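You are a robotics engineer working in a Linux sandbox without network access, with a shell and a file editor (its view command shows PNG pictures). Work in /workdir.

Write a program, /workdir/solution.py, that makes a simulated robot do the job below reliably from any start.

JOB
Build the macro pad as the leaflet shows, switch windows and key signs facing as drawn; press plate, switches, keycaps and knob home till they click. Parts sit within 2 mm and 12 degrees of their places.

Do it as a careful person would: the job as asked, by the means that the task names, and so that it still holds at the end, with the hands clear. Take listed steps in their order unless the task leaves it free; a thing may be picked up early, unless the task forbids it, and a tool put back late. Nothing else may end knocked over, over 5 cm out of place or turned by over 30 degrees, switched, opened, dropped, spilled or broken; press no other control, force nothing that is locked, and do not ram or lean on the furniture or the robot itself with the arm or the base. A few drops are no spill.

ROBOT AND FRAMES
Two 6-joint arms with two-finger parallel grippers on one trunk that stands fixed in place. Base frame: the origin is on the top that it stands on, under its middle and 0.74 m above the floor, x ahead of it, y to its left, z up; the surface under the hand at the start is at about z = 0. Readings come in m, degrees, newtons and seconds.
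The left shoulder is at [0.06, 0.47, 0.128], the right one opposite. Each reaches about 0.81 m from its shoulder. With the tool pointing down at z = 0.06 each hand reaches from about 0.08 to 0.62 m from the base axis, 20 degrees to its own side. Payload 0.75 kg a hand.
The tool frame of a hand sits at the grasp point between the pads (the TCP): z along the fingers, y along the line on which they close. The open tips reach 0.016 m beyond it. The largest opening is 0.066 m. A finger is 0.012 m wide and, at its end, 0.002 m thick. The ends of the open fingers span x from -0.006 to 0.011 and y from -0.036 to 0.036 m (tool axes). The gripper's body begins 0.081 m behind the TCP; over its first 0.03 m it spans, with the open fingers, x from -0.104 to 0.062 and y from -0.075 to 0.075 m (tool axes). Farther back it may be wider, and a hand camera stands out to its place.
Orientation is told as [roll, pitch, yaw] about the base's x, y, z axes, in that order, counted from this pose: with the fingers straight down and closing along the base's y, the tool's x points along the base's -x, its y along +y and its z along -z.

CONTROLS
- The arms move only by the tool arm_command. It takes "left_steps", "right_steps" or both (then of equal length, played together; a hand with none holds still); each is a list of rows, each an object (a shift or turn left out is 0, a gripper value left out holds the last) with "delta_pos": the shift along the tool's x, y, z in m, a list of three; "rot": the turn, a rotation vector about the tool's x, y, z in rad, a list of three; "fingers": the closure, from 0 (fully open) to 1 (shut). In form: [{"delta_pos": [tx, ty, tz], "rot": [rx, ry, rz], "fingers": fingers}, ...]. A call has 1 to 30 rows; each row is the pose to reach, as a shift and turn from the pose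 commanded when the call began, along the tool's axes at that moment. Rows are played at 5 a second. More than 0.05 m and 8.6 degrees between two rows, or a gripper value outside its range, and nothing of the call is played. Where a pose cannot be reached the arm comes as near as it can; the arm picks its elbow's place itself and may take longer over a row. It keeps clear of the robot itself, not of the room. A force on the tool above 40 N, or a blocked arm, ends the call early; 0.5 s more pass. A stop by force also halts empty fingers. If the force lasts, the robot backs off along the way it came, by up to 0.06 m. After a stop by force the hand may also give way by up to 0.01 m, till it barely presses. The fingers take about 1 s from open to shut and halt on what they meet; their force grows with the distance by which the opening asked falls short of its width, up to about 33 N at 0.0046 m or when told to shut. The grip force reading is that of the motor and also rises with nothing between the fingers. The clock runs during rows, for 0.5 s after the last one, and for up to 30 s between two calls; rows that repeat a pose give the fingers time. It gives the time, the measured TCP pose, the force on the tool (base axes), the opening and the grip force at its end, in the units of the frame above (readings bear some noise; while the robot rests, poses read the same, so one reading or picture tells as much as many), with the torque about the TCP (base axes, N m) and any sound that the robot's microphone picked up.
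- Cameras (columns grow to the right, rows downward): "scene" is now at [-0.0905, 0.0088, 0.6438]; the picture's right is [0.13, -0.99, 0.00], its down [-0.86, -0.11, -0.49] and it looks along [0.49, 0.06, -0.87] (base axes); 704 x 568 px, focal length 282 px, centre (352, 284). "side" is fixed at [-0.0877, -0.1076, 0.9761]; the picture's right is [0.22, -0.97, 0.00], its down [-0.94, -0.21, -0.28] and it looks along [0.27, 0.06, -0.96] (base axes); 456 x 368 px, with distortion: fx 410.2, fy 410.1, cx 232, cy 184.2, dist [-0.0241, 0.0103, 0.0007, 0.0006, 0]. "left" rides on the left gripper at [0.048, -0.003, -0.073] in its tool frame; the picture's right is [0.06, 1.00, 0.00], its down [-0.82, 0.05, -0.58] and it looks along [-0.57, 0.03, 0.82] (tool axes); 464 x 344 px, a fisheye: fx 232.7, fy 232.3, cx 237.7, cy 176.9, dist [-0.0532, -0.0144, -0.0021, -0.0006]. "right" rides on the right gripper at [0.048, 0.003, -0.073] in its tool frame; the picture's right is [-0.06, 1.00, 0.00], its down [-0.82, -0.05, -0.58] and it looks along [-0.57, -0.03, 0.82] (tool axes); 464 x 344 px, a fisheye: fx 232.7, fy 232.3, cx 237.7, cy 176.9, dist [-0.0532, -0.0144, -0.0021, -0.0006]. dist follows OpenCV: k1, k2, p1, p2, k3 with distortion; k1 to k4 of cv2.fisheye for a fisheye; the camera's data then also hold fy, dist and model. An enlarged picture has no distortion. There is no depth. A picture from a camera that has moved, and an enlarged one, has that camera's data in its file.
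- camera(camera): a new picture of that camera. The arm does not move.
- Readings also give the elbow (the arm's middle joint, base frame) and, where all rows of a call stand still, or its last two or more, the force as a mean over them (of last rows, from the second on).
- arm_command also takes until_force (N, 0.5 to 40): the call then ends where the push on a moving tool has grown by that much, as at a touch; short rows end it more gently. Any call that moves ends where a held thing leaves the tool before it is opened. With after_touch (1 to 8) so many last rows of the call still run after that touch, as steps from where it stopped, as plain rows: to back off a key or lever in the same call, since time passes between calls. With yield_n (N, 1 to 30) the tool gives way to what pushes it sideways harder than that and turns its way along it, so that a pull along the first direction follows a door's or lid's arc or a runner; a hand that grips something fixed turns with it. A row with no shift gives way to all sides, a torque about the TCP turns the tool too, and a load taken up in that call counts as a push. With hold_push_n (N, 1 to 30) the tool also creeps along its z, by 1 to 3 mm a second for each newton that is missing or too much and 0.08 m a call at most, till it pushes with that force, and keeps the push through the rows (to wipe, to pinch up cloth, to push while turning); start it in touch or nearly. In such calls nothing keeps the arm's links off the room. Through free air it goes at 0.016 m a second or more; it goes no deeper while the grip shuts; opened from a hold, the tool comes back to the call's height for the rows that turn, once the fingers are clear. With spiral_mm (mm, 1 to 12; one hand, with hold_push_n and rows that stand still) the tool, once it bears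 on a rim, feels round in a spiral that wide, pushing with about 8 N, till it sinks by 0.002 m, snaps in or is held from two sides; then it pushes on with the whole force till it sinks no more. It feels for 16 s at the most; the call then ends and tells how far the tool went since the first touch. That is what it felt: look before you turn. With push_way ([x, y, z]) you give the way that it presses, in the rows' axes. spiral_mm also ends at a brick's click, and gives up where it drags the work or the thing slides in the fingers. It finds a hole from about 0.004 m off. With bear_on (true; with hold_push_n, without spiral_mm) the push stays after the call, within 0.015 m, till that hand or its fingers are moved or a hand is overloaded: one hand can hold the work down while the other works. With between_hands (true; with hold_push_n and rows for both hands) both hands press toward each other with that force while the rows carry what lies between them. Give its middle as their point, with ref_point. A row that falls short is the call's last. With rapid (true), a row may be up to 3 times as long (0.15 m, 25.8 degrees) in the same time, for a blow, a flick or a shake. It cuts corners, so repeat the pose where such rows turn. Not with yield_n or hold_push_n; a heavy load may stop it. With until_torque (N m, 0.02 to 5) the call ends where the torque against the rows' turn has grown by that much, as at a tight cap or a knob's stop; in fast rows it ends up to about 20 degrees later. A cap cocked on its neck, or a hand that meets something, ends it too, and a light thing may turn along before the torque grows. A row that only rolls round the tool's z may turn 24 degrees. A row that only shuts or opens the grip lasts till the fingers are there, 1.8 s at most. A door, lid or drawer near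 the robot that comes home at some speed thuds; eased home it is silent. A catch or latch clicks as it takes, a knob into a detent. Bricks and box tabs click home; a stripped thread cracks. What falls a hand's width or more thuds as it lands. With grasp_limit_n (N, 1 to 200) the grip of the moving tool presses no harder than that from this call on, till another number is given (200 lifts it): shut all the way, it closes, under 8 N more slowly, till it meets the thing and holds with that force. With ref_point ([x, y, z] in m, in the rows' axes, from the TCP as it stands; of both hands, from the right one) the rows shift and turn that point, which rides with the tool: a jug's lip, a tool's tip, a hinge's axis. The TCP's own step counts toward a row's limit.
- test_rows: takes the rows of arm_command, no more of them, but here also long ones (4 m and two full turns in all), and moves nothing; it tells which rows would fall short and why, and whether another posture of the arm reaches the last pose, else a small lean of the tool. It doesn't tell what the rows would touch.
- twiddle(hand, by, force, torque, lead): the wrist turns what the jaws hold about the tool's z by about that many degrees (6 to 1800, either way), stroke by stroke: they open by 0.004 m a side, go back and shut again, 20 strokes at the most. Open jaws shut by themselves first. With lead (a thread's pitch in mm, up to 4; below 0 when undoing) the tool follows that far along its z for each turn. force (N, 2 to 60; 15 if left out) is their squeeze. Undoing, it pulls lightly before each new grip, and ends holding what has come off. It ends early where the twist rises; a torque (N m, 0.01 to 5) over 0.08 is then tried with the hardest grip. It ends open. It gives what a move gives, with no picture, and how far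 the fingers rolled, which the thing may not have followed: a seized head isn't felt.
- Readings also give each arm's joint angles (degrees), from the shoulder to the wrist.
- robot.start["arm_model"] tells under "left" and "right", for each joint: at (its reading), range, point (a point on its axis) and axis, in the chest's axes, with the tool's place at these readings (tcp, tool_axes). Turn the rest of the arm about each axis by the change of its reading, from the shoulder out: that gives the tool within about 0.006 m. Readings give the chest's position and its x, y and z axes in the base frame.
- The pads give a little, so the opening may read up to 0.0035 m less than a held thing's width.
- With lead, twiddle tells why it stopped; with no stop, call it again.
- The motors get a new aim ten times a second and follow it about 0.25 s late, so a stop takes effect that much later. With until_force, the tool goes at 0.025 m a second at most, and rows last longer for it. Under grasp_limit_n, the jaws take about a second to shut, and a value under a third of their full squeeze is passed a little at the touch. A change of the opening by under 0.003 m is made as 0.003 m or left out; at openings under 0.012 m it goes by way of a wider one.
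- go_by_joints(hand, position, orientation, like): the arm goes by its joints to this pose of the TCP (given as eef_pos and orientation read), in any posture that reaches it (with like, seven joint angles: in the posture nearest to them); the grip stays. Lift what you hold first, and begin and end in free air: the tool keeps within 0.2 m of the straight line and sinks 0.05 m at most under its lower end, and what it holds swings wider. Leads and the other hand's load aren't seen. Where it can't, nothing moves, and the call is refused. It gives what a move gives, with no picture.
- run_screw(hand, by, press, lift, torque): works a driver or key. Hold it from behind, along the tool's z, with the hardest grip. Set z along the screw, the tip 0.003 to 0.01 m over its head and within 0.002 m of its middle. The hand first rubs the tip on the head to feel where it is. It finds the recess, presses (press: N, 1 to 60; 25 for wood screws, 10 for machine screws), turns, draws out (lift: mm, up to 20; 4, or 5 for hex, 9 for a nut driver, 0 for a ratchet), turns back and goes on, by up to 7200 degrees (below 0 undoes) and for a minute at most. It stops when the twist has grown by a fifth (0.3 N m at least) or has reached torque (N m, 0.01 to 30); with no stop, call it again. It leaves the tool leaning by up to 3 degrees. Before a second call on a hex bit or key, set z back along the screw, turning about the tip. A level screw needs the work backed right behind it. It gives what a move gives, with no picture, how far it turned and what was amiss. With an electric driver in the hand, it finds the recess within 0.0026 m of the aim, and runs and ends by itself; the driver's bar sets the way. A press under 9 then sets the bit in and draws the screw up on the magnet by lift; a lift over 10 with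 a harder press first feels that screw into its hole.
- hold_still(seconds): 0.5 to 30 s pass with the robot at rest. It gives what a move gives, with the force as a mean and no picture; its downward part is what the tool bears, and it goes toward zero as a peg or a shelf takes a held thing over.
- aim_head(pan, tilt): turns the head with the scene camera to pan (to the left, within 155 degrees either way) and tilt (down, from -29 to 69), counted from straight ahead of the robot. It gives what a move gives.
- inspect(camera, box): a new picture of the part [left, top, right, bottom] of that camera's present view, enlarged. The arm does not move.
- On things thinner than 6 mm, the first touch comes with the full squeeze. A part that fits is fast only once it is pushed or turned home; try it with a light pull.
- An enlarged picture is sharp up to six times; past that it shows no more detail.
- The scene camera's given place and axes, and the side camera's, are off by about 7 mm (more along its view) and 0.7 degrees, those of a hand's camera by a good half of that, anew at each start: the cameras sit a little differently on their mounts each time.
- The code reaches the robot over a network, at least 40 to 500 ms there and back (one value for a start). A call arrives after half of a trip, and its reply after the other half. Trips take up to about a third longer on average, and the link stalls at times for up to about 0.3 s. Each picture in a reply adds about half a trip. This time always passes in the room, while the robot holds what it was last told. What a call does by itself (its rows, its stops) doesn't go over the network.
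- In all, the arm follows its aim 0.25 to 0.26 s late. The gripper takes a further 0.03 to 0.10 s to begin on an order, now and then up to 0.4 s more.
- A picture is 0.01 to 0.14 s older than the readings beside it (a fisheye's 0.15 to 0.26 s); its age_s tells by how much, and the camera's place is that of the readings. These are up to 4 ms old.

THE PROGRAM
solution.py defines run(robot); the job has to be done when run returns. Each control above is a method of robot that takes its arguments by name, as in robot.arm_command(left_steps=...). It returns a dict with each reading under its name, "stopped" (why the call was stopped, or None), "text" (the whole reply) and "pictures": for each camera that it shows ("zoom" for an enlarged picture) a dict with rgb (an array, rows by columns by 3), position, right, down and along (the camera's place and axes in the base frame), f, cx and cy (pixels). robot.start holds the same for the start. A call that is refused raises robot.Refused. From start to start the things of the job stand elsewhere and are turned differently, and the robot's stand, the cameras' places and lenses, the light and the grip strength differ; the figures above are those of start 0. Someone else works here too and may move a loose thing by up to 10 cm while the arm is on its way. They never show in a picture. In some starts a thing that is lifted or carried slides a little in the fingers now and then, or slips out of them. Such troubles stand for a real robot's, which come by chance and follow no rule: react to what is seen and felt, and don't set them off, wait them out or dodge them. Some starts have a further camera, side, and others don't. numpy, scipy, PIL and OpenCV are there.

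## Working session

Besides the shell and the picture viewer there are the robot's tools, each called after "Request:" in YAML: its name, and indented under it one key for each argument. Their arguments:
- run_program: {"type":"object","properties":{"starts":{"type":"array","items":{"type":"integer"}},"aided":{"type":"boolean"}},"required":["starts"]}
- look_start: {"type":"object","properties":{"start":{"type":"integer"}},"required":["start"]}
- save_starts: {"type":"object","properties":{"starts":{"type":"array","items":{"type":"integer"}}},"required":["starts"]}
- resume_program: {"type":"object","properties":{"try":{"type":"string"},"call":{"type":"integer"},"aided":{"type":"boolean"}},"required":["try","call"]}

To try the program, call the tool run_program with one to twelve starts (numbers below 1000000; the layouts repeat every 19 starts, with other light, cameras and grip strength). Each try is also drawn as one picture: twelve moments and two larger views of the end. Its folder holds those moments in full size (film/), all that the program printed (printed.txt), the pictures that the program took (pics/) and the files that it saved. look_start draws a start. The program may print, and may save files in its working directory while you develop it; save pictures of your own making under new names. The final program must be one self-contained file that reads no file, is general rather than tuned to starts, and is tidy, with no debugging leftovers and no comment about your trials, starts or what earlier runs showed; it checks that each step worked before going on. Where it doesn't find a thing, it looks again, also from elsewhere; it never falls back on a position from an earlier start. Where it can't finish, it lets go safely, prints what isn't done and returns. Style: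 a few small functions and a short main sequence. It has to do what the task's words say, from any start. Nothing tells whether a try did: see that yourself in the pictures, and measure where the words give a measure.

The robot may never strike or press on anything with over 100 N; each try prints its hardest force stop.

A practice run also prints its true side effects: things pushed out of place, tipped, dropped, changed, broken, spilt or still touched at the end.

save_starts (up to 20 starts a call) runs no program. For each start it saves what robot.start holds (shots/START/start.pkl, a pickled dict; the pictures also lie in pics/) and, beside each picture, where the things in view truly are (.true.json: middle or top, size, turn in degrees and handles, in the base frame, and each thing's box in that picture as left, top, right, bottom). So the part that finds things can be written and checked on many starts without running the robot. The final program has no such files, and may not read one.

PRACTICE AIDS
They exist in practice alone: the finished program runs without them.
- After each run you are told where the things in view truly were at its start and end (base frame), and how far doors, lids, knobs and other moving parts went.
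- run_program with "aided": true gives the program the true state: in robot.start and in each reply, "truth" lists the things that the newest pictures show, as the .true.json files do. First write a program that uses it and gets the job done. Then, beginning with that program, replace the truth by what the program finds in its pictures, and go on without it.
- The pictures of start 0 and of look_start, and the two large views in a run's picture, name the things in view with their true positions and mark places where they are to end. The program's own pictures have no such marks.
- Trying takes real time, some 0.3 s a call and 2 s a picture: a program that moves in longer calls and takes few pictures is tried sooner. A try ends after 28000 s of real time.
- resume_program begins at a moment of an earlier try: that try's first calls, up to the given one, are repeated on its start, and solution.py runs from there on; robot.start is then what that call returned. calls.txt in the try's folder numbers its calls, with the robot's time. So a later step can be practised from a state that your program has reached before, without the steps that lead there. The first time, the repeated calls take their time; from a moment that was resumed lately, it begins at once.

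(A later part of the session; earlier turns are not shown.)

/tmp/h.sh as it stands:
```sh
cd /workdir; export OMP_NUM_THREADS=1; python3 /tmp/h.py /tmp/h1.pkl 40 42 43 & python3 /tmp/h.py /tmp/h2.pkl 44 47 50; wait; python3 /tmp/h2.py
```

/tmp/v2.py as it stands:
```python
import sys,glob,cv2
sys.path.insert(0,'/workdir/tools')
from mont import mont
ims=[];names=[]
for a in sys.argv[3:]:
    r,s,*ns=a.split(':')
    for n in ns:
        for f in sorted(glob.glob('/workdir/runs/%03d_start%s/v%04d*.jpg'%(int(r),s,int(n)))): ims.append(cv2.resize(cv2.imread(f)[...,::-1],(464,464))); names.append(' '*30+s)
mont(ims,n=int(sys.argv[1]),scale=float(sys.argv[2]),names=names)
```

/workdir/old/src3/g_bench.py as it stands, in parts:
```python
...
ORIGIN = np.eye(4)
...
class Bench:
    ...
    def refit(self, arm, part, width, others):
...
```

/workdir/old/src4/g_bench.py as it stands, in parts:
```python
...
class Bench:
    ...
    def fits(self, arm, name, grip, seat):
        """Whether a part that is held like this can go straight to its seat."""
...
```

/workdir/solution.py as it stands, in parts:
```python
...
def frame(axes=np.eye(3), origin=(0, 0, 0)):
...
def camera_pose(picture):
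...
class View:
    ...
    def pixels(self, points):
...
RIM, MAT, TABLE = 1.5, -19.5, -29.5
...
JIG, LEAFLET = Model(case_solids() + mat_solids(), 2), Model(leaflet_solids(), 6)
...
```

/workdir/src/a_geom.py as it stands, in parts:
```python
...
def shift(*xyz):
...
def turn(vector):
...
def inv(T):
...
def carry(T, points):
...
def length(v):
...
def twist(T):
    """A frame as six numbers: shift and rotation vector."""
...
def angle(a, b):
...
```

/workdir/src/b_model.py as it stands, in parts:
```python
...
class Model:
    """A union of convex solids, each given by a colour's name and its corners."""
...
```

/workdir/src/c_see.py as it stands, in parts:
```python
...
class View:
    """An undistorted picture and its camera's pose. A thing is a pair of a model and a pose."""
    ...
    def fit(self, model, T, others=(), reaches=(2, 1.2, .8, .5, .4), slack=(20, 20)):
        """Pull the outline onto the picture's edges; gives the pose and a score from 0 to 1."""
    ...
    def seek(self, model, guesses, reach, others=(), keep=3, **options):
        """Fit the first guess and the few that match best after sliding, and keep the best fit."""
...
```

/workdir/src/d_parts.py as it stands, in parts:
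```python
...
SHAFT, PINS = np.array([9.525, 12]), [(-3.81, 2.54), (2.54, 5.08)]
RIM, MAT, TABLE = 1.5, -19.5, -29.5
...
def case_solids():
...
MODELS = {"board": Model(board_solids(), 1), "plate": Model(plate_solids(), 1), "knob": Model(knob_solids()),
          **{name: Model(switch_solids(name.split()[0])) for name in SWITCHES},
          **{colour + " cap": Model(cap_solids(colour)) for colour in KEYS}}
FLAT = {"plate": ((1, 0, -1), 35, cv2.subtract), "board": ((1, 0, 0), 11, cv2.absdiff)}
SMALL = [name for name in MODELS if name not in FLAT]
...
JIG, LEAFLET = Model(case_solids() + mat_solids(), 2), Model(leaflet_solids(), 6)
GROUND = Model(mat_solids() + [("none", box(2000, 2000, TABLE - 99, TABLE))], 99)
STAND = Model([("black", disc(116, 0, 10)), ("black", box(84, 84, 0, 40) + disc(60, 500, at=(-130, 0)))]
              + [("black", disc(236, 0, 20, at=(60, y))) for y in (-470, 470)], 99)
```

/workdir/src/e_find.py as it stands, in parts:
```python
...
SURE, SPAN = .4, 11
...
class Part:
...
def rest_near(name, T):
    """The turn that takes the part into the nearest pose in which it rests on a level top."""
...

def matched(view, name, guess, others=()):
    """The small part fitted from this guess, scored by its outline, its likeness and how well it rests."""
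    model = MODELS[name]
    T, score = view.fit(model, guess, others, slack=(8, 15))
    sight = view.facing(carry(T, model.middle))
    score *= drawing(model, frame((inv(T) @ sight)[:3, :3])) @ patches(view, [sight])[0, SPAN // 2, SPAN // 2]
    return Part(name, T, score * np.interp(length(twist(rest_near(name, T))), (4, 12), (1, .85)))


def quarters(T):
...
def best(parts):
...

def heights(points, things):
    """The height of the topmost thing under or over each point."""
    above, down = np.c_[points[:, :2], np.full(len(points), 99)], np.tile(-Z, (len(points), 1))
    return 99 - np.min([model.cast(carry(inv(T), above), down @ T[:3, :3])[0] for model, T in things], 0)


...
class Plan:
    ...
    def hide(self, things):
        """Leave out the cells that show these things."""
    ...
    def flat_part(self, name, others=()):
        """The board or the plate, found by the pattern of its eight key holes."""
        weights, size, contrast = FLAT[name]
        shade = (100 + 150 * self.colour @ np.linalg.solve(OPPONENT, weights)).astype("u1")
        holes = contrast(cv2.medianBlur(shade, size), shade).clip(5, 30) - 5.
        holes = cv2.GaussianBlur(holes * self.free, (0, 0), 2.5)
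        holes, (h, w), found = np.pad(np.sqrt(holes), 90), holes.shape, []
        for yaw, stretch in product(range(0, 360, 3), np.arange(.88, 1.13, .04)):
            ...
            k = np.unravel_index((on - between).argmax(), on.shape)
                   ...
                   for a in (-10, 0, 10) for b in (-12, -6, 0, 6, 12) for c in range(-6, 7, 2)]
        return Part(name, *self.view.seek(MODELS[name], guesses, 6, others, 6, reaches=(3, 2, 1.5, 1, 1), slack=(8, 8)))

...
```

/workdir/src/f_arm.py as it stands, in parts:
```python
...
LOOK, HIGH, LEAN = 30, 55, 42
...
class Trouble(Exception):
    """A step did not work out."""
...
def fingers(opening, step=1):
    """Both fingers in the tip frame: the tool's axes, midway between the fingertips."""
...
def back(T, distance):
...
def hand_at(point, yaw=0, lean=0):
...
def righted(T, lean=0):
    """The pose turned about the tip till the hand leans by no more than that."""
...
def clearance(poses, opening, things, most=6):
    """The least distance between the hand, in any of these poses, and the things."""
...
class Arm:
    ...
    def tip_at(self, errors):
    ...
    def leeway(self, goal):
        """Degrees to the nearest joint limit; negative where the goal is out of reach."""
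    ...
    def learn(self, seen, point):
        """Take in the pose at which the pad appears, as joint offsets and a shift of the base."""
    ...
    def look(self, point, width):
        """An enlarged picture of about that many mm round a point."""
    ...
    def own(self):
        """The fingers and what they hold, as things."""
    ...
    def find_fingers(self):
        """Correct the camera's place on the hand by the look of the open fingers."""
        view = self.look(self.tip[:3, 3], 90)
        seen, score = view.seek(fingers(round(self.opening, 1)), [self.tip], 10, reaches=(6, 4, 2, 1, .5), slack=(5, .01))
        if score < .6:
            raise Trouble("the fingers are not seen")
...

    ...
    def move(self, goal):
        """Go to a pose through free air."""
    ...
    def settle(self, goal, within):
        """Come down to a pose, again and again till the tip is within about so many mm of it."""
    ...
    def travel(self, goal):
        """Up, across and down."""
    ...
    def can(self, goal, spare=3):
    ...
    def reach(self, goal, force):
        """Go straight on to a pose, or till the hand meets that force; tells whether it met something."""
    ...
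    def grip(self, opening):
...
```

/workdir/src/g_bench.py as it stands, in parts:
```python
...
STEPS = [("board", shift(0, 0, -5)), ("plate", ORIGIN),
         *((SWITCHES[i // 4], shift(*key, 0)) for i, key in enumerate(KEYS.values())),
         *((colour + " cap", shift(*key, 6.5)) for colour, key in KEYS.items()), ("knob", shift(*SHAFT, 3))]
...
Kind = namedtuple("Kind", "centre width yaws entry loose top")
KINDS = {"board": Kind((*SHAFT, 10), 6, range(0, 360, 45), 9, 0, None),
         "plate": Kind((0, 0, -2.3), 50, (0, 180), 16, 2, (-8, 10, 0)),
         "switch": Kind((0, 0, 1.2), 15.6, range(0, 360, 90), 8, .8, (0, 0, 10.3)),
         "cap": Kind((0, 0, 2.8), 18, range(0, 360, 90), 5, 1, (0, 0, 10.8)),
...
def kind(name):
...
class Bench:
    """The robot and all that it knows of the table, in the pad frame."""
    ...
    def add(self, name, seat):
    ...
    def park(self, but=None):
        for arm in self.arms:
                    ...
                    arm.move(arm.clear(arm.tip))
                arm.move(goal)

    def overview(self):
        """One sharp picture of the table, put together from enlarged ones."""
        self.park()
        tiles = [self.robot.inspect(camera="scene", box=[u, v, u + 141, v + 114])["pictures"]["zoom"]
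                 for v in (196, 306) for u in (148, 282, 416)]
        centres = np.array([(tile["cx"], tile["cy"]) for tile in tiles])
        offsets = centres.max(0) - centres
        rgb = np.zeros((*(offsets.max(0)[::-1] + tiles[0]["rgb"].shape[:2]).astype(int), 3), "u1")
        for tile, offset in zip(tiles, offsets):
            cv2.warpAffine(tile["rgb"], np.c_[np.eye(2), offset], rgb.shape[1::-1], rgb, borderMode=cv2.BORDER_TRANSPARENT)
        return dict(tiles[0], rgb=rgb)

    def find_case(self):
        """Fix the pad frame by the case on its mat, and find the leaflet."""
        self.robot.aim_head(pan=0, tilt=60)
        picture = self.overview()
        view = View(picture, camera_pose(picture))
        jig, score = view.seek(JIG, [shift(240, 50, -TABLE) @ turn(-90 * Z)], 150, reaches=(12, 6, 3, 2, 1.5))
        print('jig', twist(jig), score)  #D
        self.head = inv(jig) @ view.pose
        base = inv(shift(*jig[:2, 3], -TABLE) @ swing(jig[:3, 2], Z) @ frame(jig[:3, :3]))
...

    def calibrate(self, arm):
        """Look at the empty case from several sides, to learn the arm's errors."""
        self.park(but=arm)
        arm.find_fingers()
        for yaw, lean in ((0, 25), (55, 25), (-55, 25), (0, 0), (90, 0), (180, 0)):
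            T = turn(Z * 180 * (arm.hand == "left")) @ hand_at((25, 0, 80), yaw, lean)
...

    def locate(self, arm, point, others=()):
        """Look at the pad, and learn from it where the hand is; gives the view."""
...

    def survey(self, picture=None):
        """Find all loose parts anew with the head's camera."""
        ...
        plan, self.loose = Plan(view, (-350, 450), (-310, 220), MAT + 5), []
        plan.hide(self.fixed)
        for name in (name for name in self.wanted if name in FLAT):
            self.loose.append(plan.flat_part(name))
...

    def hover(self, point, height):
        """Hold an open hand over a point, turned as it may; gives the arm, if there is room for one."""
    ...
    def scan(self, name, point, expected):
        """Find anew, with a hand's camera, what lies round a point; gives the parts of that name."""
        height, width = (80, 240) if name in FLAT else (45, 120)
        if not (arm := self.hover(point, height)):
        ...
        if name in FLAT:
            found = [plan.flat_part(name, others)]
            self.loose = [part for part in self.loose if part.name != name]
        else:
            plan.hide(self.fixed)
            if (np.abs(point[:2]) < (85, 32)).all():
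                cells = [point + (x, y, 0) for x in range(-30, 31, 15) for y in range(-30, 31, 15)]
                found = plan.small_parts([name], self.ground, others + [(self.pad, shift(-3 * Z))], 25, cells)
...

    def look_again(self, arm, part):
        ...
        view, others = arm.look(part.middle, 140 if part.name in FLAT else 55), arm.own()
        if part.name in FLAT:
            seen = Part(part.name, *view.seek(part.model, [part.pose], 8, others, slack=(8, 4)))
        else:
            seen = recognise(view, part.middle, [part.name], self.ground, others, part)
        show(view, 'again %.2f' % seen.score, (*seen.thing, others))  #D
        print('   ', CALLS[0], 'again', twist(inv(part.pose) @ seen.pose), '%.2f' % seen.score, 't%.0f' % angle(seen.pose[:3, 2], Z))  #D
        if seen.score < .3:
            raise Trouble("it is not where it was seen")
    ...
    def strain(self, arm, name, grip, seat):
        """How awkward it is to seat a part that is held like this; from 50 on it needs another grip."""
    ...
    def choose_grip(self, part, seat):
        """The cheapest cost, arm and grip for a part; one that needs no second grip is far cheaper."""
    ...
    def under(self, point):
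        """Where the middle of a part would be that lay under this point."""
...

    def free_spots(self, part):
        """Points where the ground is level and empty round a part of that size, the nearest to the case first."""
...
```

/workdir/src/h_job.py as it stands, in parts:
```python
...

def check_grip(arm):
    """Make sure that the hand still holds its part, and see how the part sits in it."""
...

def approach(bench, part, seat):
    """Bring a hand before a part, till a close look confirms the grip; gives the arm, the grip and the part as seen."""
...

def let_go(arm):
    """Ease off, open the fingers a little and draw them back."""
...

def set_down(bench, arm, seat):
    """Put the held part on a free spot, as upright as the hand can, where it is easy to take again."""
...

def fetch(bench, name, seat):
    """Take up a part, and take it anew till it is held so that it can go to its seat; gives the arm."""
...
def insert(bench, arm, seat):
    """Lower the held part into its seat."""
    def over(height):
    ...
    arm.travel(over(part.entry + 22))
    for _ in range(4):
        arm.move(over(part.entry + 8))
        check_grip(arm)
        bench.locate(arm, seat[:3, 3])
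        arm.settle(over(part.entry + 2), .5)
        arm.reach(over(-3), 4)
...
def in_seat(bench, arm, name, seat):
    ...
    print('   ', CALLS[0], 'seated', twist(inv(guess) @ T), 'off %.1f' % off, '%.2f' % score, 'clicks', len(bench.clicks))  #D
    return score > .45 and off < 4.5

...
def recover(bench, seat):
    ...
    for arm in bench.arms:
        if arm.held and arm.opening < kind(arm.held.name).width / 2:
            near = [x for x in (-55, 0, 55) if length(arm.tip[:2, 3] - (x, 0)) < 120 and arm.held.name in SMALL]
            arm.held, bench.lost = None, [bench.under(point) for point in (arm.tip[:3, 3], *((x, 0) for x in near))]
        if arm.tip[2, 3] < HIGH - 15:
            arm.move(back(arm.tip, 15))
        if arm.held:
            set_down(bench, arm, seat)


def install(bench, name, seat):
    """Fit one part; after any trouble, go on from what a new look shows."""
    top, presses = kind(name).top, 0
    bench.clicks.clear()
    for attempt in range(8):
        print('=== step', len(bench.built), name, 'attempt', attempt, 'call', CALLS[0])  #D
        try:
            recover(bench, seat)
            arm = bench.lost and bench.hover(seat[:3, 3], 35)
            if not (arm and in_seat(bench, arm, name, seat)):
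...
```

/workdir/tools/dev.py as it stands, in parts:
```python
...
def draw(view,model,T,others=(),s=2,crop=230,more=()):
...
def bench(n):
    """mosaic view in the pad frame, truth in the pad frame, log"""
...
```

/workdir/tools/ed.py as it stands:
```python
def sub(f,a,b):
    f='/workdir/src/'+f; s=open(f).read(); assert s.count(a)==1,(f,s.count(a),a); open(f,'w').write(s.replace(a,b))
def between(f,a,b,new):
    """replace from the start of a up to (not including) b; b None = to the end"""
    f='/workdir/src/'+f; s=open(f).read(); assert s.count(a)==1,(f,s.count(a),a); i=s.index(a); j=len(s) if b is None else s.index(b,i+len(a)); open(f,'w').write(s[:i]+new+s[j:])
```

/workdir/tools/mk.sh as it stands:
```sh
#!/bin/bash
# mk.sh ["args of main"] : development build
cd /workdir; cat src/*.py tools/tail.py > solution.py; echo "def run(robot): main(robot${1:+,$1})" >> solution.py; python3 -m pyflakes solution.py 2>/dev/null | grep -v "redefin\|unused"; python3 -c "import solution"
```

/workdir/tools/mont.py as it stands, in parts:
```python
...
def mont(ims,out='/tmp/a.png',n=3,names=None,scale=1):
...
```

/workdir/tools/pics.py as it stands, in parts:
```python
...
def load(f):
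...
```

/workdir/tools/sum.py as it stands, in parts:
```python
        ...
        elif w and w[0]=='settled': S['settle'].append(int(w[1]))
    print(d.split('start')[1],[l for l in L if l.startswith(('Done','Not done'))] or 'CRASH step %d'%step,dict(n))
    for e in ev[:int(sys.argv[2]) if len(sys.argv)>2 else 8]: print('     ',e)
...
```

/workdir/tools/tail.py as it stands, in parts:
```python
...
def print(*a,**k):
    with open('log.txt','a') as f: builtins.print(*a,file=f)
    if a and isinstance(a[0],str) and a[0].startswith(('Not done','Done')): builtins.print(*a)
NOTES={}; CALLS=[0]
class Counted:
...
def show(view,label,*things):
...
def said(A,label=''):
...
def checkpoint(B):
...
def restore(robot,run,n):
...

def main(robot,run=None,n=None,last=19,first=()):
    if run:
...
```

```bash
cd /workdir && python3 /tmp/v2.py 4 .8 30:28:98:109 30:26:120 30:27:110 30:22:308:57:111:104; bash /tmp/h.sh 2>&1 | tail -5; grep -A8 "^    57 held" runs/030_start22/log.txt | cut -c1-200
```

```text
('cap', False) 30 [0.73 0.76 0.81 0.86]
('switch', True) 16 [0.44 0.48 0.66 0.8 ]
('white', False) 4 [0.61 0.62 0.69 0.73]
('cap', True) 4 [0.57 0.57 0.6  0.65]
[ 0.1  -0.45  1.04] [1.26 2.36 1.76] 14 of 92
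    57 held [ 0.68  0.77 -0.5  -0.06 -0.78  0.9 ] 0.53 w 5.9
   STOP 58 go_by_joints stopped (left hand): the held thing left the tool; the commanded pose is now the measured one
board: stopped (left hand): the held thing left the tool; the commanded pose is now the measured one
=== step 0 board attempt 1 call 58
    65 pad [-0.11  0.22 -0.7   0.49] 0.73
    65 seated [ 2.71  2.51  3.12  0.35 -0.18  0.01] off 5.1 0.39 clicks 0
    70 left scan [-174. -106.  -24.] board 0.34 [-155.  -55.  -14.] t15;
    74 left scan [-155.  -55.  -14.] board 0.23 [-49. -81.  -5.] t10;
    77 left scan [-155.  -55.  -14.] board 0.65 [-185. -103.   -4.] t10;
```

View /tmp/a.png

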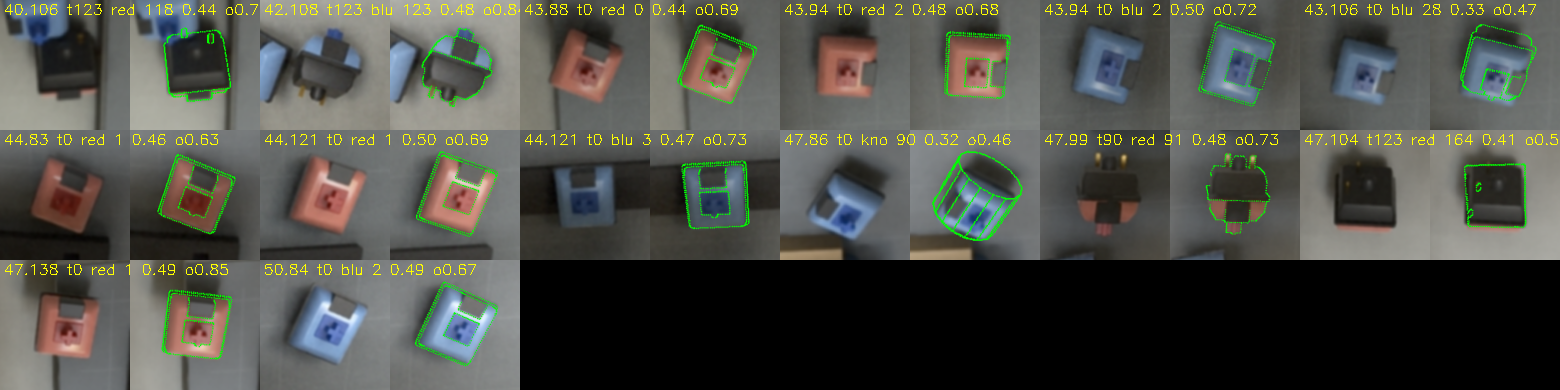

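```bash
cd /workdir && python3 /tmp/v2.py 4 .7 30:28:98:109 30:26:120 30:27:110 30:22:308:57:111:104
```

```text
(no output)
```

View /tmp/a.png

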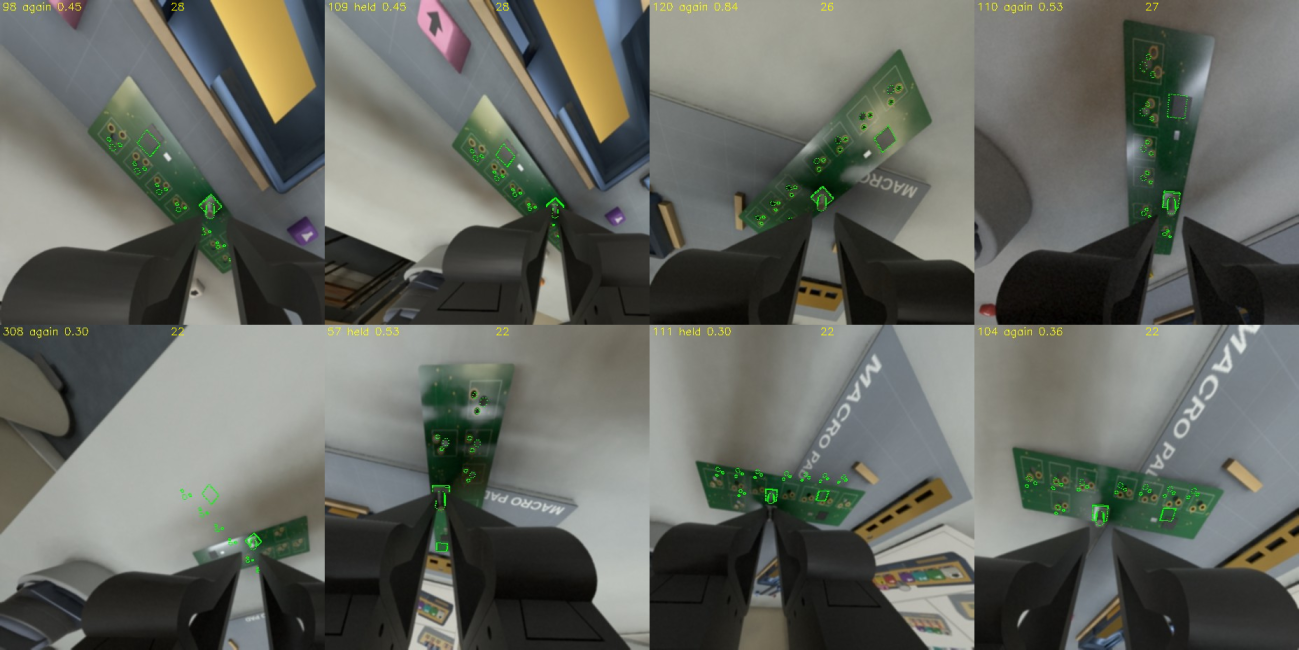

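```bash
cd /workdir && ls runs/030_start25/pics | tail -3; cat > /tmp/f1.py <<'E'
exec(open('tools/dev.py').read())
ims=[];names=[]
for s in (20,21,22,25,26,27,28,29,30):
    d=f'/workdir/runs/030_start{s}'; N=pickle.load(open(d+'/notes.pkl','rb')); K=sorted(N)
    for n in ([K[0],K[7]] if len(K)>7 else K[:1]):
        x=N[n]; calls=[int(l.split()[0]) for l in open(d+'/calls.txt') if l.split()[3] in('inspect','camera')]
        fs=sorted((f for f in glob.glob(d+'/pics/*.png') if not f.split('/')[-1].startswith('000_')),key=lambda f:int(f.split('/')[-1].split('_')[0]))
        v=View(load(dict(zip(calls[::-1],fs[::-1]))[n]),x['pose']); M=fingers(round(x['opening'],1))
        T,q=v.seek(M,[x['tip']],10,reaches=(6,4,2,1,.5),slack=(5,.01)); print(s,n,x['hand'],'%.2f'%q,twist(inv(x['tip'])@T))
        if q<.75: ims.append(draw(v,M,T,s=1,crop=0)); names.append((s,n,'%.2f'%q))
mont(ims,n=3,names=names,scale=.8)
E
python3 /tmp/f1.py
```

```text
013_scene.png
014_zoom.json
014_zoom.png
20 13 right 0.75 [-1.15 -0.33 -0.63  0.   -0.   -0.  ]
20 29 left 0.75 [ 1.69  1.82 -2.69 -0.    0.    0.  ]
21 13 right 0.86 [-2.17  3.38  1.01  0.    0.   -0.  ]
21 29 left 0.83 [-1.87 -1.73  6.96 -0.    0.    0.  ]
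22 13 right 0.72 [ 1.55  6.29  0.36 -0.   -0.    0.  ]
22 29 left 0.95 [ 2.   -2.07 -1.32 -0.    0.    0.  ]
25 13 right 0.40 [ 7.17 -3.23  3.38  0.    0.   -0.  ]
26 13 right 0.84 [-3.09  0.45  4.88  0.    0.   -0.  ]
26 29 left 0.90 [-5.06 -2.14  4.66 -0.    0.    0.  ]
27 13 right 0.76 [-8.81  2.5   6.71  0.    0.    0.  ]
27 29 left 0.79 [-3.03  3.09  4.62 -0.    0.    0.  ]
28 13 right 0.84 [ 0.91 -3.5  -0.58  0.   -0.   -0.  ]
28 29 left 0.90 [ 1.43  1.74 -0.15 -0.    0.    0.  ]
29 13 right 0.90 [-2.54 -0.15 -0.07  0.    0.   -0.  ]
29 29 left 0.74 [-4.5   1.29  0.5  -0.   -0.    0.  ]
30 13 right 0.81 [ 0.45 -1.69 -0.27  0.    0.   -0.  ]
30 29 left 0.85 [-9.9   3.93  6.39 -0.   -0.    0.  ]
```

View /tmp/a.png

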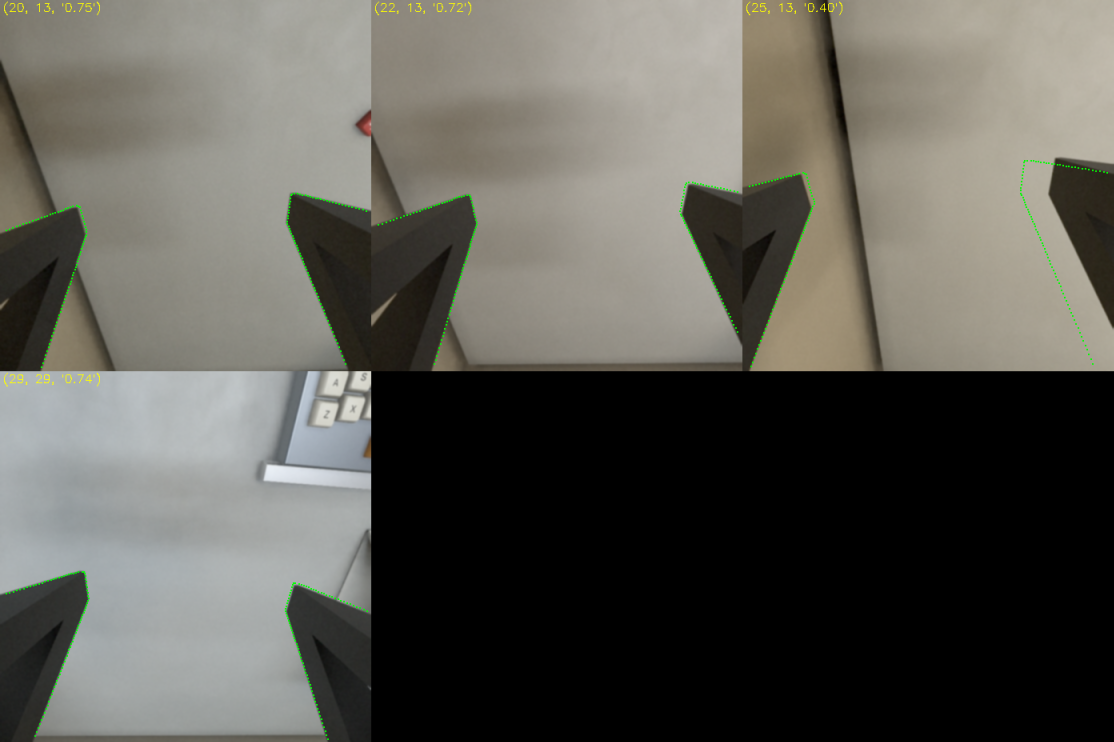

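```bash
cd /workdir && python3 - <<'E'
import sys; sys.path.insert(0,'tools')
from ed import *
# ---- fingers
between('f_arm.py','        seen, score = view.seek(fingers(','        if score < .6:','''        guesses = [shift(view.pose[:3, 2] * d) @ self.tip for d in range(-20, 21, 4)]
        seen, score = view.seek(fingers(round(self.opening, 1)), guesses, 12, reaches=(6, 4, 2, 1, .5), slack=(5, .01))
''')
# ---- refit
sub('e_find.py','''def heights(points, things):''','''def refit(view, part, reach, others):
    """The part fitted anew near where it is thought to be; a small one may turn out to face another way."""
    if part.name in FLAT:
        guesses = [part.pose @ turn(v) for v in product((0, -6, 6), (0, -6, 6), (0, -4, 4))]
        return Part(part.name, *view.seek(part.model, guesses, reach, others, 6, reaches=(5, 4, 3, 2, 1.2, .8, .5), slack=(10, 8)))
    ways = quarters(view.seek(part.model, [part.pose], reach, others, slack=(3, 2))[0])
    scores = [matched(view, part.name, T, others).score for T in ways] if part.name != "knob" else 0
    return Part(part.name, *view.fit(part.model, ways[np.argmax(np.multiply(scores, (1.1, 1, 1, 1)))], others, slack=(3, 2)))


def heights(points, things):''')
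sub('e_find.py','''        return Part(name, *self.view.seek(MODELS[name], guesses, 6, others, 6, reaches=(3, 2, 1.5, 1, 1), slack=(8, 8)))''',
'''        part = Part(name, *self.view.seek(MODELS[name], guesses, 6, others, 6, reaches=(3, 2, 1.5, 1, 1), slack=(8, 8)))
        return best([part, refit(self.view, part, 6, others)])''')
# ---- bench
sub('g_bench.py','Kind((*SHAFT, 10), 6, range(0, 360, 45), 9, 0, None)','Kind((*SHAFT, 10), 6, range(0, 360, 90), 9, 0, None)')
sub('g_bench.py','Kind((0, 0, 1.2), 15.6,','Kind((0, 0, .4), 15.6,')
sub('g_bench.py','for name in (name for name in self.wanted if name in FLAT):','for name in (name for name in FLAT if name in self.wanted):')
sub('g_bench.py','height, width = (80, 240) if name in FLAT else (45, 120)','height, width = (115, 220) if name in FLAT else (45, 120)')
between('g_bench.py','            found = [plan.flat_part(name, others)]','        else:\n            plan.hide(self.fixed)','''            self.loose = [part for part in self.loose if part.name != name]
            plan.hide([self.fixed[0], *(part.thing for part in self.loose if part.name in FLAT)])
            found = [plan.flat_part(name, others)] + ([refit(view, expected, 15, others)] if expected else [])
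            found = [part for part in [best(found)] if part.score > .6]
''')
between('g_bench.py','''        if part.name in FLAT:
            seen = Part(part.name, *view.seek''','''        else:
            seen = recognise''','''        if part.name in FLAT:
            seen = refit(view, part, 10, others + self.ground)
''')
sub('g_bench.py','if seen.score < .3:','if seen.score < (.6 if part.name in FLAT else .3):')
between('g_bench.py','    def free_spots(self, part):',None,'''    def free_spots(self):
        """Points where the ground is level and empty all round, the nearest to the case first."""
        cells = np.stack(np.meshgrid(np.arange(-280, 350, 5), np.arange(-220, 170, 5), [0.]), -1)[:, :, 0]
        things = self.standing + [other.thing for other in self.loose]
        level = cells[..., 2] = heights(cells.reshape(-1, 3), things).reshape(cells.shape[:2])
        ring = cv2.getStructuringElement(cv2.MORPH_ELLIPSE, (13, 13))
        free = (cv2.morphologyEx(level, cv2.MORPH_GRADIENT, ring) < .5) & (level < MAT + 1)
        return sorted(cells[::4, ::4][free[::4, ::4]], key=length)
''')
# ---- job
between('h_job.py','def check_grip(arm):','def approach','''def check_grip(bench, arm):
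    """Make sure that the hand still holds its part, and see how the part sits in it."""
    (hand, (model, T)), name = arm.own(), arm.held.name
    if not fits(arm, name):
        said(arm, 'bad opening')  #D
        raise Trouble("the fingers do not hold it")
    view = arm.look(carry(T, model.middle), 120 if name in FLAT else 40)
    seen = refit(view, Part(name, T, 1), 5, [hand, *bench.ground])
    show(view, 'held %.2f' % seen.score, (*seen.thing, [hand]))  #D
    print('   ', CALLS[0], 'held', twist(inv(T) @ seen.pose), '%.2f' % seen.score, 'w %.1f' % arm.opening)  #D
    if seen.score < (.6 if name in FLAT else SURE):
        raise Trouble("it is not seen in the fingers")
    arm.held.pose = inv(arm.tip) @ seen.pose


''')
sub('h_job.py','def check_grip(bench, arm):','''def fits(arm, name):
    """Whether the shut fingers stand as far apart as that part is wide."""
    return -3.5 < arm.opening - kind(name).width < 1.5


def check_grip(bench, arm):''')
between('h_job.py','''    arm.move(goal)
    print('    miss', twist(inv(goal) @ arm.tip)[:3], arm.force)  #D''','def let_go','''    arm.move(goal)
    for deeper in (0, 1, 2):
        if (short := -(inv(goal) @ arm.tip)[2, 3]) > .7:
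            arm.move(back(goal, -deeper - short / 2))
    print('    miss', twist(inv(goal) @ arm.tip)[:3], arm.force)  #D
    arm.grip(0)
    if not fits(arm, part.name):
        said(arm, 'bad grip')  #D
        arm.grip(kind(part.name).width + 8)
        raise Trouble("the fingers do not close on it")
    bench.loose.remove(part)
    arm.held = Part(part.name, inv(arm.tip) @ seen.pose, 1)
    arm.held.pose[1, 3] -= carry(arm.held.pose, kind(part.name).centre)[1]
    arm.move(shift(25 * Z) @ arm.tip)
    check_grip(bench, arm)
    return arm


''')
between('h_job.py','def set_down(bench, arm, seat):','def fetch','''def resting_place(bench, arm, seat):
    """A hand pose that puts the held part on a free spot, as upright as may be, where it is easy to take again."""
    held, options = arm.held, []
    for spot, yaw in product(bench.free_spots(), bench.dice.permutation(range(0, 360, 45))):
        T = righted(shift(spot) @ turn(Z * yaw) @ inv(held.pose), LEAN - 2)
        T = shift(Z * (spot[2] - carry(T @ held.pose, held.model.corners)[:, 2].min())) @ T
        if arm.can(T, 8) and clearance([shift(4 * Z) @ T], arm.opening + 6, bench.standing) > 2:
            options.append((bench.choose_grip(toppled(Part(held.name, T @ held.pose, 1)), seat)[0], T))
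            if len(options) == 10:
                break
    if not options:
        raise Trouble("there is no free spot for it")
    return min(options, key=lambda option: option[0])[1]


def set_down(bench, arm, seat):
    """Put the held part down; a flat one goes back to where it was taken."""
    goal = bench.tried[-1] if arm.held.name in FLAT else resting_place(bench, arm, seat)
    part = toppled(Part(arm.held.name, goal @ arm.held.pose, 1))
    print('   ', CALLS[0], 'set down', twist(part.pose), 'tilt %.0f' % angle(part.pose[:3, 2], Z))  #D
    arm.travel(shift(25 * Z) @ goal)
    arm.move(shift(11 * Z) @ goal)
    arm.reach(shift(-6 * Z) @ goal, 3)
    said(arm, 'landed'); print('    miss', twist(inv(goal) @ arm.tip)[:3])  #D
    bench.loose.append(part)
    let_go(arm)


''')
sub('e_find.py','def matched(view','''def toppled(part):
    """The part as it comes to rest when it is let go."""
    rest = rest_near(part.name, part.pose) if part.name in SMALL else ORIGIN
    return Part(part.name, shift(part.middle) @ rest @ shift(-part.middle) @ part.pose, part.score)


def matched(view''')
between('h_job.py','    for _ in range(4):\n        arm.move(over(part.entry + 8))','        arm.settle(over','''    for aside in (60, -60, 60, -60):
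        arm.move(over(part.entry + 8))
        check_grip(bench, arm)
        if bench.strain(arm, arm.held.name, inv(arm.held.pose), seat) > 70:
            raise Trouble("it has shifted in the fingers")
        if arm.held.name in FLAT:
            arm.move(shift(aside * Y) @ over(part.entry + 8))
        bench.locate(arm, seat[:3, 3])
''')
sub('h_job.py','return score > .45 and off < 4.5','return score > .55 and off < (6 if name in FLAT else 3)')
sub('h_job.py','if arm.held and arm.opening < kind(arm.held.name).width / 2:','if arm.held and arm.opening < 1.2:')
sub('h_job.py','arm = bench.lost and bench.hover(seat[:3, 3], 35)','arm = any(length(point - seat[:3, 3]) < 25 for point in bench.lost) and bench.hover(seat[:3, 3], 35)')
E
cat > /tmp/s4.py <<'E'
exec(open('tools/dev.py').read())
F={**pickle.load(open('/tmp/flat19.pkl','rb')),**pickle.load(open('/tmp/flat29.pkl','rb'))}; I=np.eye(4)
KN={19:(35,55),20:(-40,70),21:(-43,58),22:(77,100),23:(12,110),24:(-155,110),25:(157,152),26:(-118,115),27:(-87,65),28:(80,92),29:(-17,107),30:(26,65),31:(153,125),32:(-124,125),33:(170,40),34:(-45,73),35:(35,137),36:(14,61),37:(53,135)}
from sv import survey as _s
import builtins
for n in map(int,sys.argv[1:]):
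    v,t,L,pad=bench(n); t0=time.time(); B=Bench.__new__(Bench); B.head=v.pose; B.fixed=[(GROUND,I),(LEAFLET,F[n][0]),(STAND,inv(pad))]; B.built=[]; B.pad=Model(case_solids(),1.2)
    print=lambda *a:0; B.survey(_s(n)[0]); print=builtins.print; K=B.loose
    out=[]; used=set()
    for x in t+[dict(name='knob',p=np.r_[KN[n],-12],tilt=90*(n==25))]:
        name=x['name'].replace('pad ','').replace('keycap','cap'); name=name.split()[-1] if name.endswith(('board','plate')) else name
        d=[length(k.middle-x['p']) for k in K]; i=np.argmin(d); k=K[i]; used.add(i) if d[i]<14 else 0
        tl=angle(k.pose[:3,2],Z)
        if d[i]>5 or k.name!=name or abs(tl-x['tilt'])>12 or k.score<.4: out.append(f"[{name} t{x['tilt']}: {k.name} d{d[i]:.0f} t{tl:.0f} {k.score:.2f}]")
    print(n,len(K),'%.0fs'%(time.time()-t0),'%.2f %.2f'%(K[0].score,K[1].score),*out,'| rest:',*[f'{k.name[:4]} {k.score:.2f}' for i,k in enumerate(K) if i not in used and k.score>.4][:9],flush=True)
E
export OMP_NUM_THREADS=1; python3 /tmp/s4.py $(seq 19 28) > /tmp/o0 & python3 /tmp/s4.py $(seq 29 37) > /tmp/o1; wait; cat /tmp/o0 /tmp/o1
```

```text
19 40 42s 0.83 0.83 [knob t0: knob d4 t0 0.30] | rest: oran 0.87 pink 0.68 knob 0.44
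20 32 40s 0.79 0.81 [knob t0: knob d2 t90 0.31] | rest: oran 0.84 pink 0.50
21 35 38s 0.76 0.85 [red switch t123: red switch d12 t122 0.42] [blue switch t123: knob d3 t90 0.52] [white cap t0: knob d4 t90 0.58] [knob t0: knob d2 t0 0.30] | rest: oran 0.81 pink 0.62
22 34 37s 0.80 0.80 [yellow cap t0: purple cap d121 t2 0.78] [knob t0: knob d4 t90 0.33] | rest: oran 0.79 pink 0.54 knob 0.40
23 33 38s 0.76 0.79 [red switch t123: knob d5 t90 0.40] [blue switch t31: knob d15 t180 0.41] [blue switch t123: knob d3 t180 0.41] [blue switch t123: knob d7 t90 0.28] [white cap t180: knob d4 t90 0.57] [knob t0: knob d3 t0 0.35] | rest: oran 0.80 pink 0.47 knob 0.43
24 34 41s 0.76 0.69 [blue switch t105: blue switch d1 t126 0.63] [blue switch t123: blue switch d12 t128 0.66] [blue switch t32: knob d2 t90 0.39] [knob t0: knob d6 t0 0.38] | rest: oran 0.81 pink 0.52
25 36 40s 0.72 0.86 [blue switch t0: blue switch d8 t24 0.44] [knob t90: knob d10 t90 0.42] | rest: oran 0.80 pink 0.48
26 34 38s 0.76 0.80 [red switch t90: red switch d12 t89 0.59] | rest: oran 0.56 pink 0.53 knob 0.45
27 33 39s 0.81 0.87 [knob t0: knob d6 t90 0.30] | rest: oran 0.83 knob 0.42 pink 0.40
28 34 39s 0.80 0.82 [red switch t90: red switch d3 t103 0.35] [blue switch t0: blue switch d12 t4 0.69] [blue switch t0: blue switch d3 t24 0.50] [knob t0: knob d5 t90 0.32] | rest: oran 0.84 pink 0.55 knob 0.45
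29 33 42s 0.81 0.88 [knob t0: knob d4 t90 0.29] | rest: oran 0.81 pink 0.68
30 33 41s 0.78 0.83 [blue switch t105: knob d4 t90 0.40] [white cap t0: green cap d79 t1 0.81] [knob t0: knob d3 t90 0.27] | rest: oran 0.81 pink 0.43
31 37 37s 0.81 0.81 [knob t0: knob d2 t90 0.45] | rest: oran 0.80 pink 0.58 knob 0.47
32 36 38s 0.82 0.77 [board t8: board d6 t7 0.77] [red switch t24: knob d4 t90 0.38] | rest: oran 0.84 knob 0.46 knob 0.45 knob 0.44
33 38 37s 0.77 0.57 [board t13: board d6 t4 0.57] [white cap t180: knob d3 t90 0.52] [knob t0: knob d5 t180 0.49] | rest: oran 0.84 knob 0.48 knob 0.45 pink 0.42
34 33 41s 0.77 0.87 [knob t0: knob d3 t90 0.30] | rest: oran 0.84 pink 0.63
35 42 40s 0.81 0.73 [board t8: board d12 t7 0.73] [knob t0: knob d5 t90 0.31] | rest: oran 0.86 pink 0.65 knob 0.47 knob 0.44 knob 0.43
36 36 40s 0.78 0.67 [board t8: board d6 t8 0.67] [knob t0: knob d1 t0 0.39] | rest: oran 0.84 pink 0.57 knob 0.40
37 38 40s 0.74 0.81 [red switch t31: red switch d10 t31 0.75] [knob t0: knob d1 t180 0.38] | rest: oran 0.69 pink 0.58 knob 0.44
```

```bash
cd /workdir && python3 - <<'E'
import sys; sys.path.insert(0,'tools')
from ed import *
sub('f_arm.py','''        """Correct the camera's place on the hand by the look of the open fingers."""''','''        """Correct the camera's place on the hand by the look of the open fingers; tells whether they were seen."""''')
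sub('f_arm.py','''        if score < .6:
            raise Trouble("the fingers are not seen")
        self.eye = inv(seen) @ view.pose
''','''        print('    fingers', twist(inv(self.tip) @ seen)[:3], '%.2f' % score)  #D
        if score > .6:
            self.eye = inv(seen) @ view.pose
        return score > .6
''')
between('g_bench.py','        self.robot.aim_head(pan=0, tilt=60)','        self.head = inv(jig)','''        for pan, tilt in ((0, 60), (8, 57), (-8, 63)):
            self.robot.aim_head(pan=pan, tilt=tilt)
            picture = self.overview()
            view = View(picture, camera_pose(picture))
            jig, score = view.seek(JIG, [shift(240, 50, -TABLE) @ turn(-90 * Z)], 150, reaches=(12, 6, 3, 2, 1.5))
            print('jig', twist(jig), score)  #D
            if score > .5:
                break
        else:
            raise Trouble("the case is not found")
''')
between('g_bench.py','        arm.find_fingers()\n','    def locate(','''        known, looks = arm.find_fingers(), 0
        for yaw, lean in ((0, 25), (55, 25), (-55, 25), (0, 0), (90, 0), (180, 0)):
            T = turn(Z * 180 * (arm.hand == "left")) @ hand_at((25, 0, 80), yaw, lean)
            if arm.leeway(T) > 0:
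                arm.move(T)
                known = known or arm.find_fingers()
                looks += known and self.see_jig(arm)
        if looks < 2:
            raise Trouble(f"the {arm.hand} hand's camera does not show its fingers and the case")

    def see_jig(self, arm):
        """Learn from one look at the case on its mat; tells whether it was seen."""
        guesses = [arm.tip @ inv(arm.tip_at(e)) for e in self.dice.multivariate_normal(arm.errors, arm.doubt, 30)]
        view, spread = arm.look(0 * Z, 200), np.mean([length(T[:3, 3]) for T in guesses])
        guesses = [shift(view.pose[:3, 2] * (T[:3, 3] @ view.pose[:3, 2])) @ frame(T[:3, :3]) for T in guesses]
        seen, score = view.seek(JIG, guesses, 8 + 1.3 * spread, arm.own(), 6, reaches=(5, 4, 3, 2, 1, .6))
        show(view, 'jig %.2f' % score, (JIG, seen, arm.own()))  #D
        print('    jig', twist(seen), '%.2f' % score)  #D
        if score > .55:
            arm.learn(seen, 0 * Z)
        return score > .55

''')
between('h_job.py','''        if arm.held and arm.opening < 1.2:''','def install','''        if arm.tip[2, 3] < HIGH - 15:
            arm.move(back(arm.tip, 15))
        if arm.held:
            arm.grip(0)
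            if arm.opening > 1.2:
                set_down(bench, arm, seat)
            else:
                near = [(x, 0) for x in (-55, 0, 55) if length(arm.tip[:2, 3] - (x, 0)) < 120 and arm.held.name in SMALL]
                arm.held, bench.lost = None, [bench.under(point) for point in (arm.tip[:3, 3], *near)]


''')
open('src/h_job.py','a').write('''

def withdraw(bench):
    """Lower whatever is still held till it touches, let go of it, and take the hands away."""
    for arm in bench.arms:
        if arm.held:
            arm.reach(shift(Z * (TABLE - arm.tip[2, 3])) @ arm.tip, 3)
            let_go(arm)
    bench.park()


def run(robot):
    bench = Bench(robot)
    try:
        bench.find_case()
        for arm in reversed(bench.arms):
            bench.calibrate(arm)
        for name, seat in STEPS:
            checkpoint(bench)  #D
            install(bench, name, seat)
    except (Trouble, robot.Refused) as trouble:
        print(f"Not done: {trouble}. Still to be fitted: {', '.join(bench.wanted)}")
    try:
        withdraw(bench)
    except (Trouble, robot.Refused) as trouble:
        print(f"Not done: the hands are not clear: {trouble}")
''')
s=open('tools/tail.py').read()
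s=s[:s.index('def main(')]+'''def finale(B):
    print('Done' if len(B.built)==19 else 'Ended',len(B.built),'calls',CALLS[0],'cpu %.0f'%time.process_time())
    u,v=View(B.robot.camera(camera='scene')['pictures']['scene'],B.head).pixels(0*Z)
    cv2.imwrite('end.png',B.robot.inspect(camera='scene',box=[u-55,v-44,u+55,v+44])['pictures']['zoom']['rgb'][180:380,:,::-1])
_run=run
def main(robot,run=None,n=None,last=19,first=()):
    global Bench
    del STEPS[last:]
    if run:
        B=restore(Counted(robot),run,n); k=len(B.built); STEPS[k:]=[STEPS[i] for i in first]+[s for i,s in enumerate(STEPS) if i>=k and i not in first]
        try:
            for name,seat in STEPS[k:]: checkpoint(B); install(B,name,seat)
        except Trouble as e: print('Not done',e)
        withdraw(B)
    else:
        kept=[]; init=Bench.__init__
        Bench.__init__=lambda s,r:(init(s,r),kept.append(s))[0]
        _run(Counted(robot)); B=kept[0]
    checkpoint(B); finale(B)
'''
open('tools/tail.py','w').write(s.replace("('Not done','Done')","('Not done','Done','Ended')"))
s=open('tools/sum.py').read(); open('tools/sum.py','w').write(s.replace("('Done','Not done')","('Done','Not done','Ended')"))
E
cat > tools/final.sh <<'E'
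#!/bin/bash
cd /workdir; cat src/*.py | grep -v '#D$' > solution.py; python3 -m pyflakes solution.py; python3 -c "import solution"; wc solution.py; awk 'length>125' solution.py | wc -l
E
chmod +x tools/final.sh; tools/final.sh; tools/mk.sh
```

```text
 1262  8123 63470 solution.py
8
python3.13: No module named pyflakes
```

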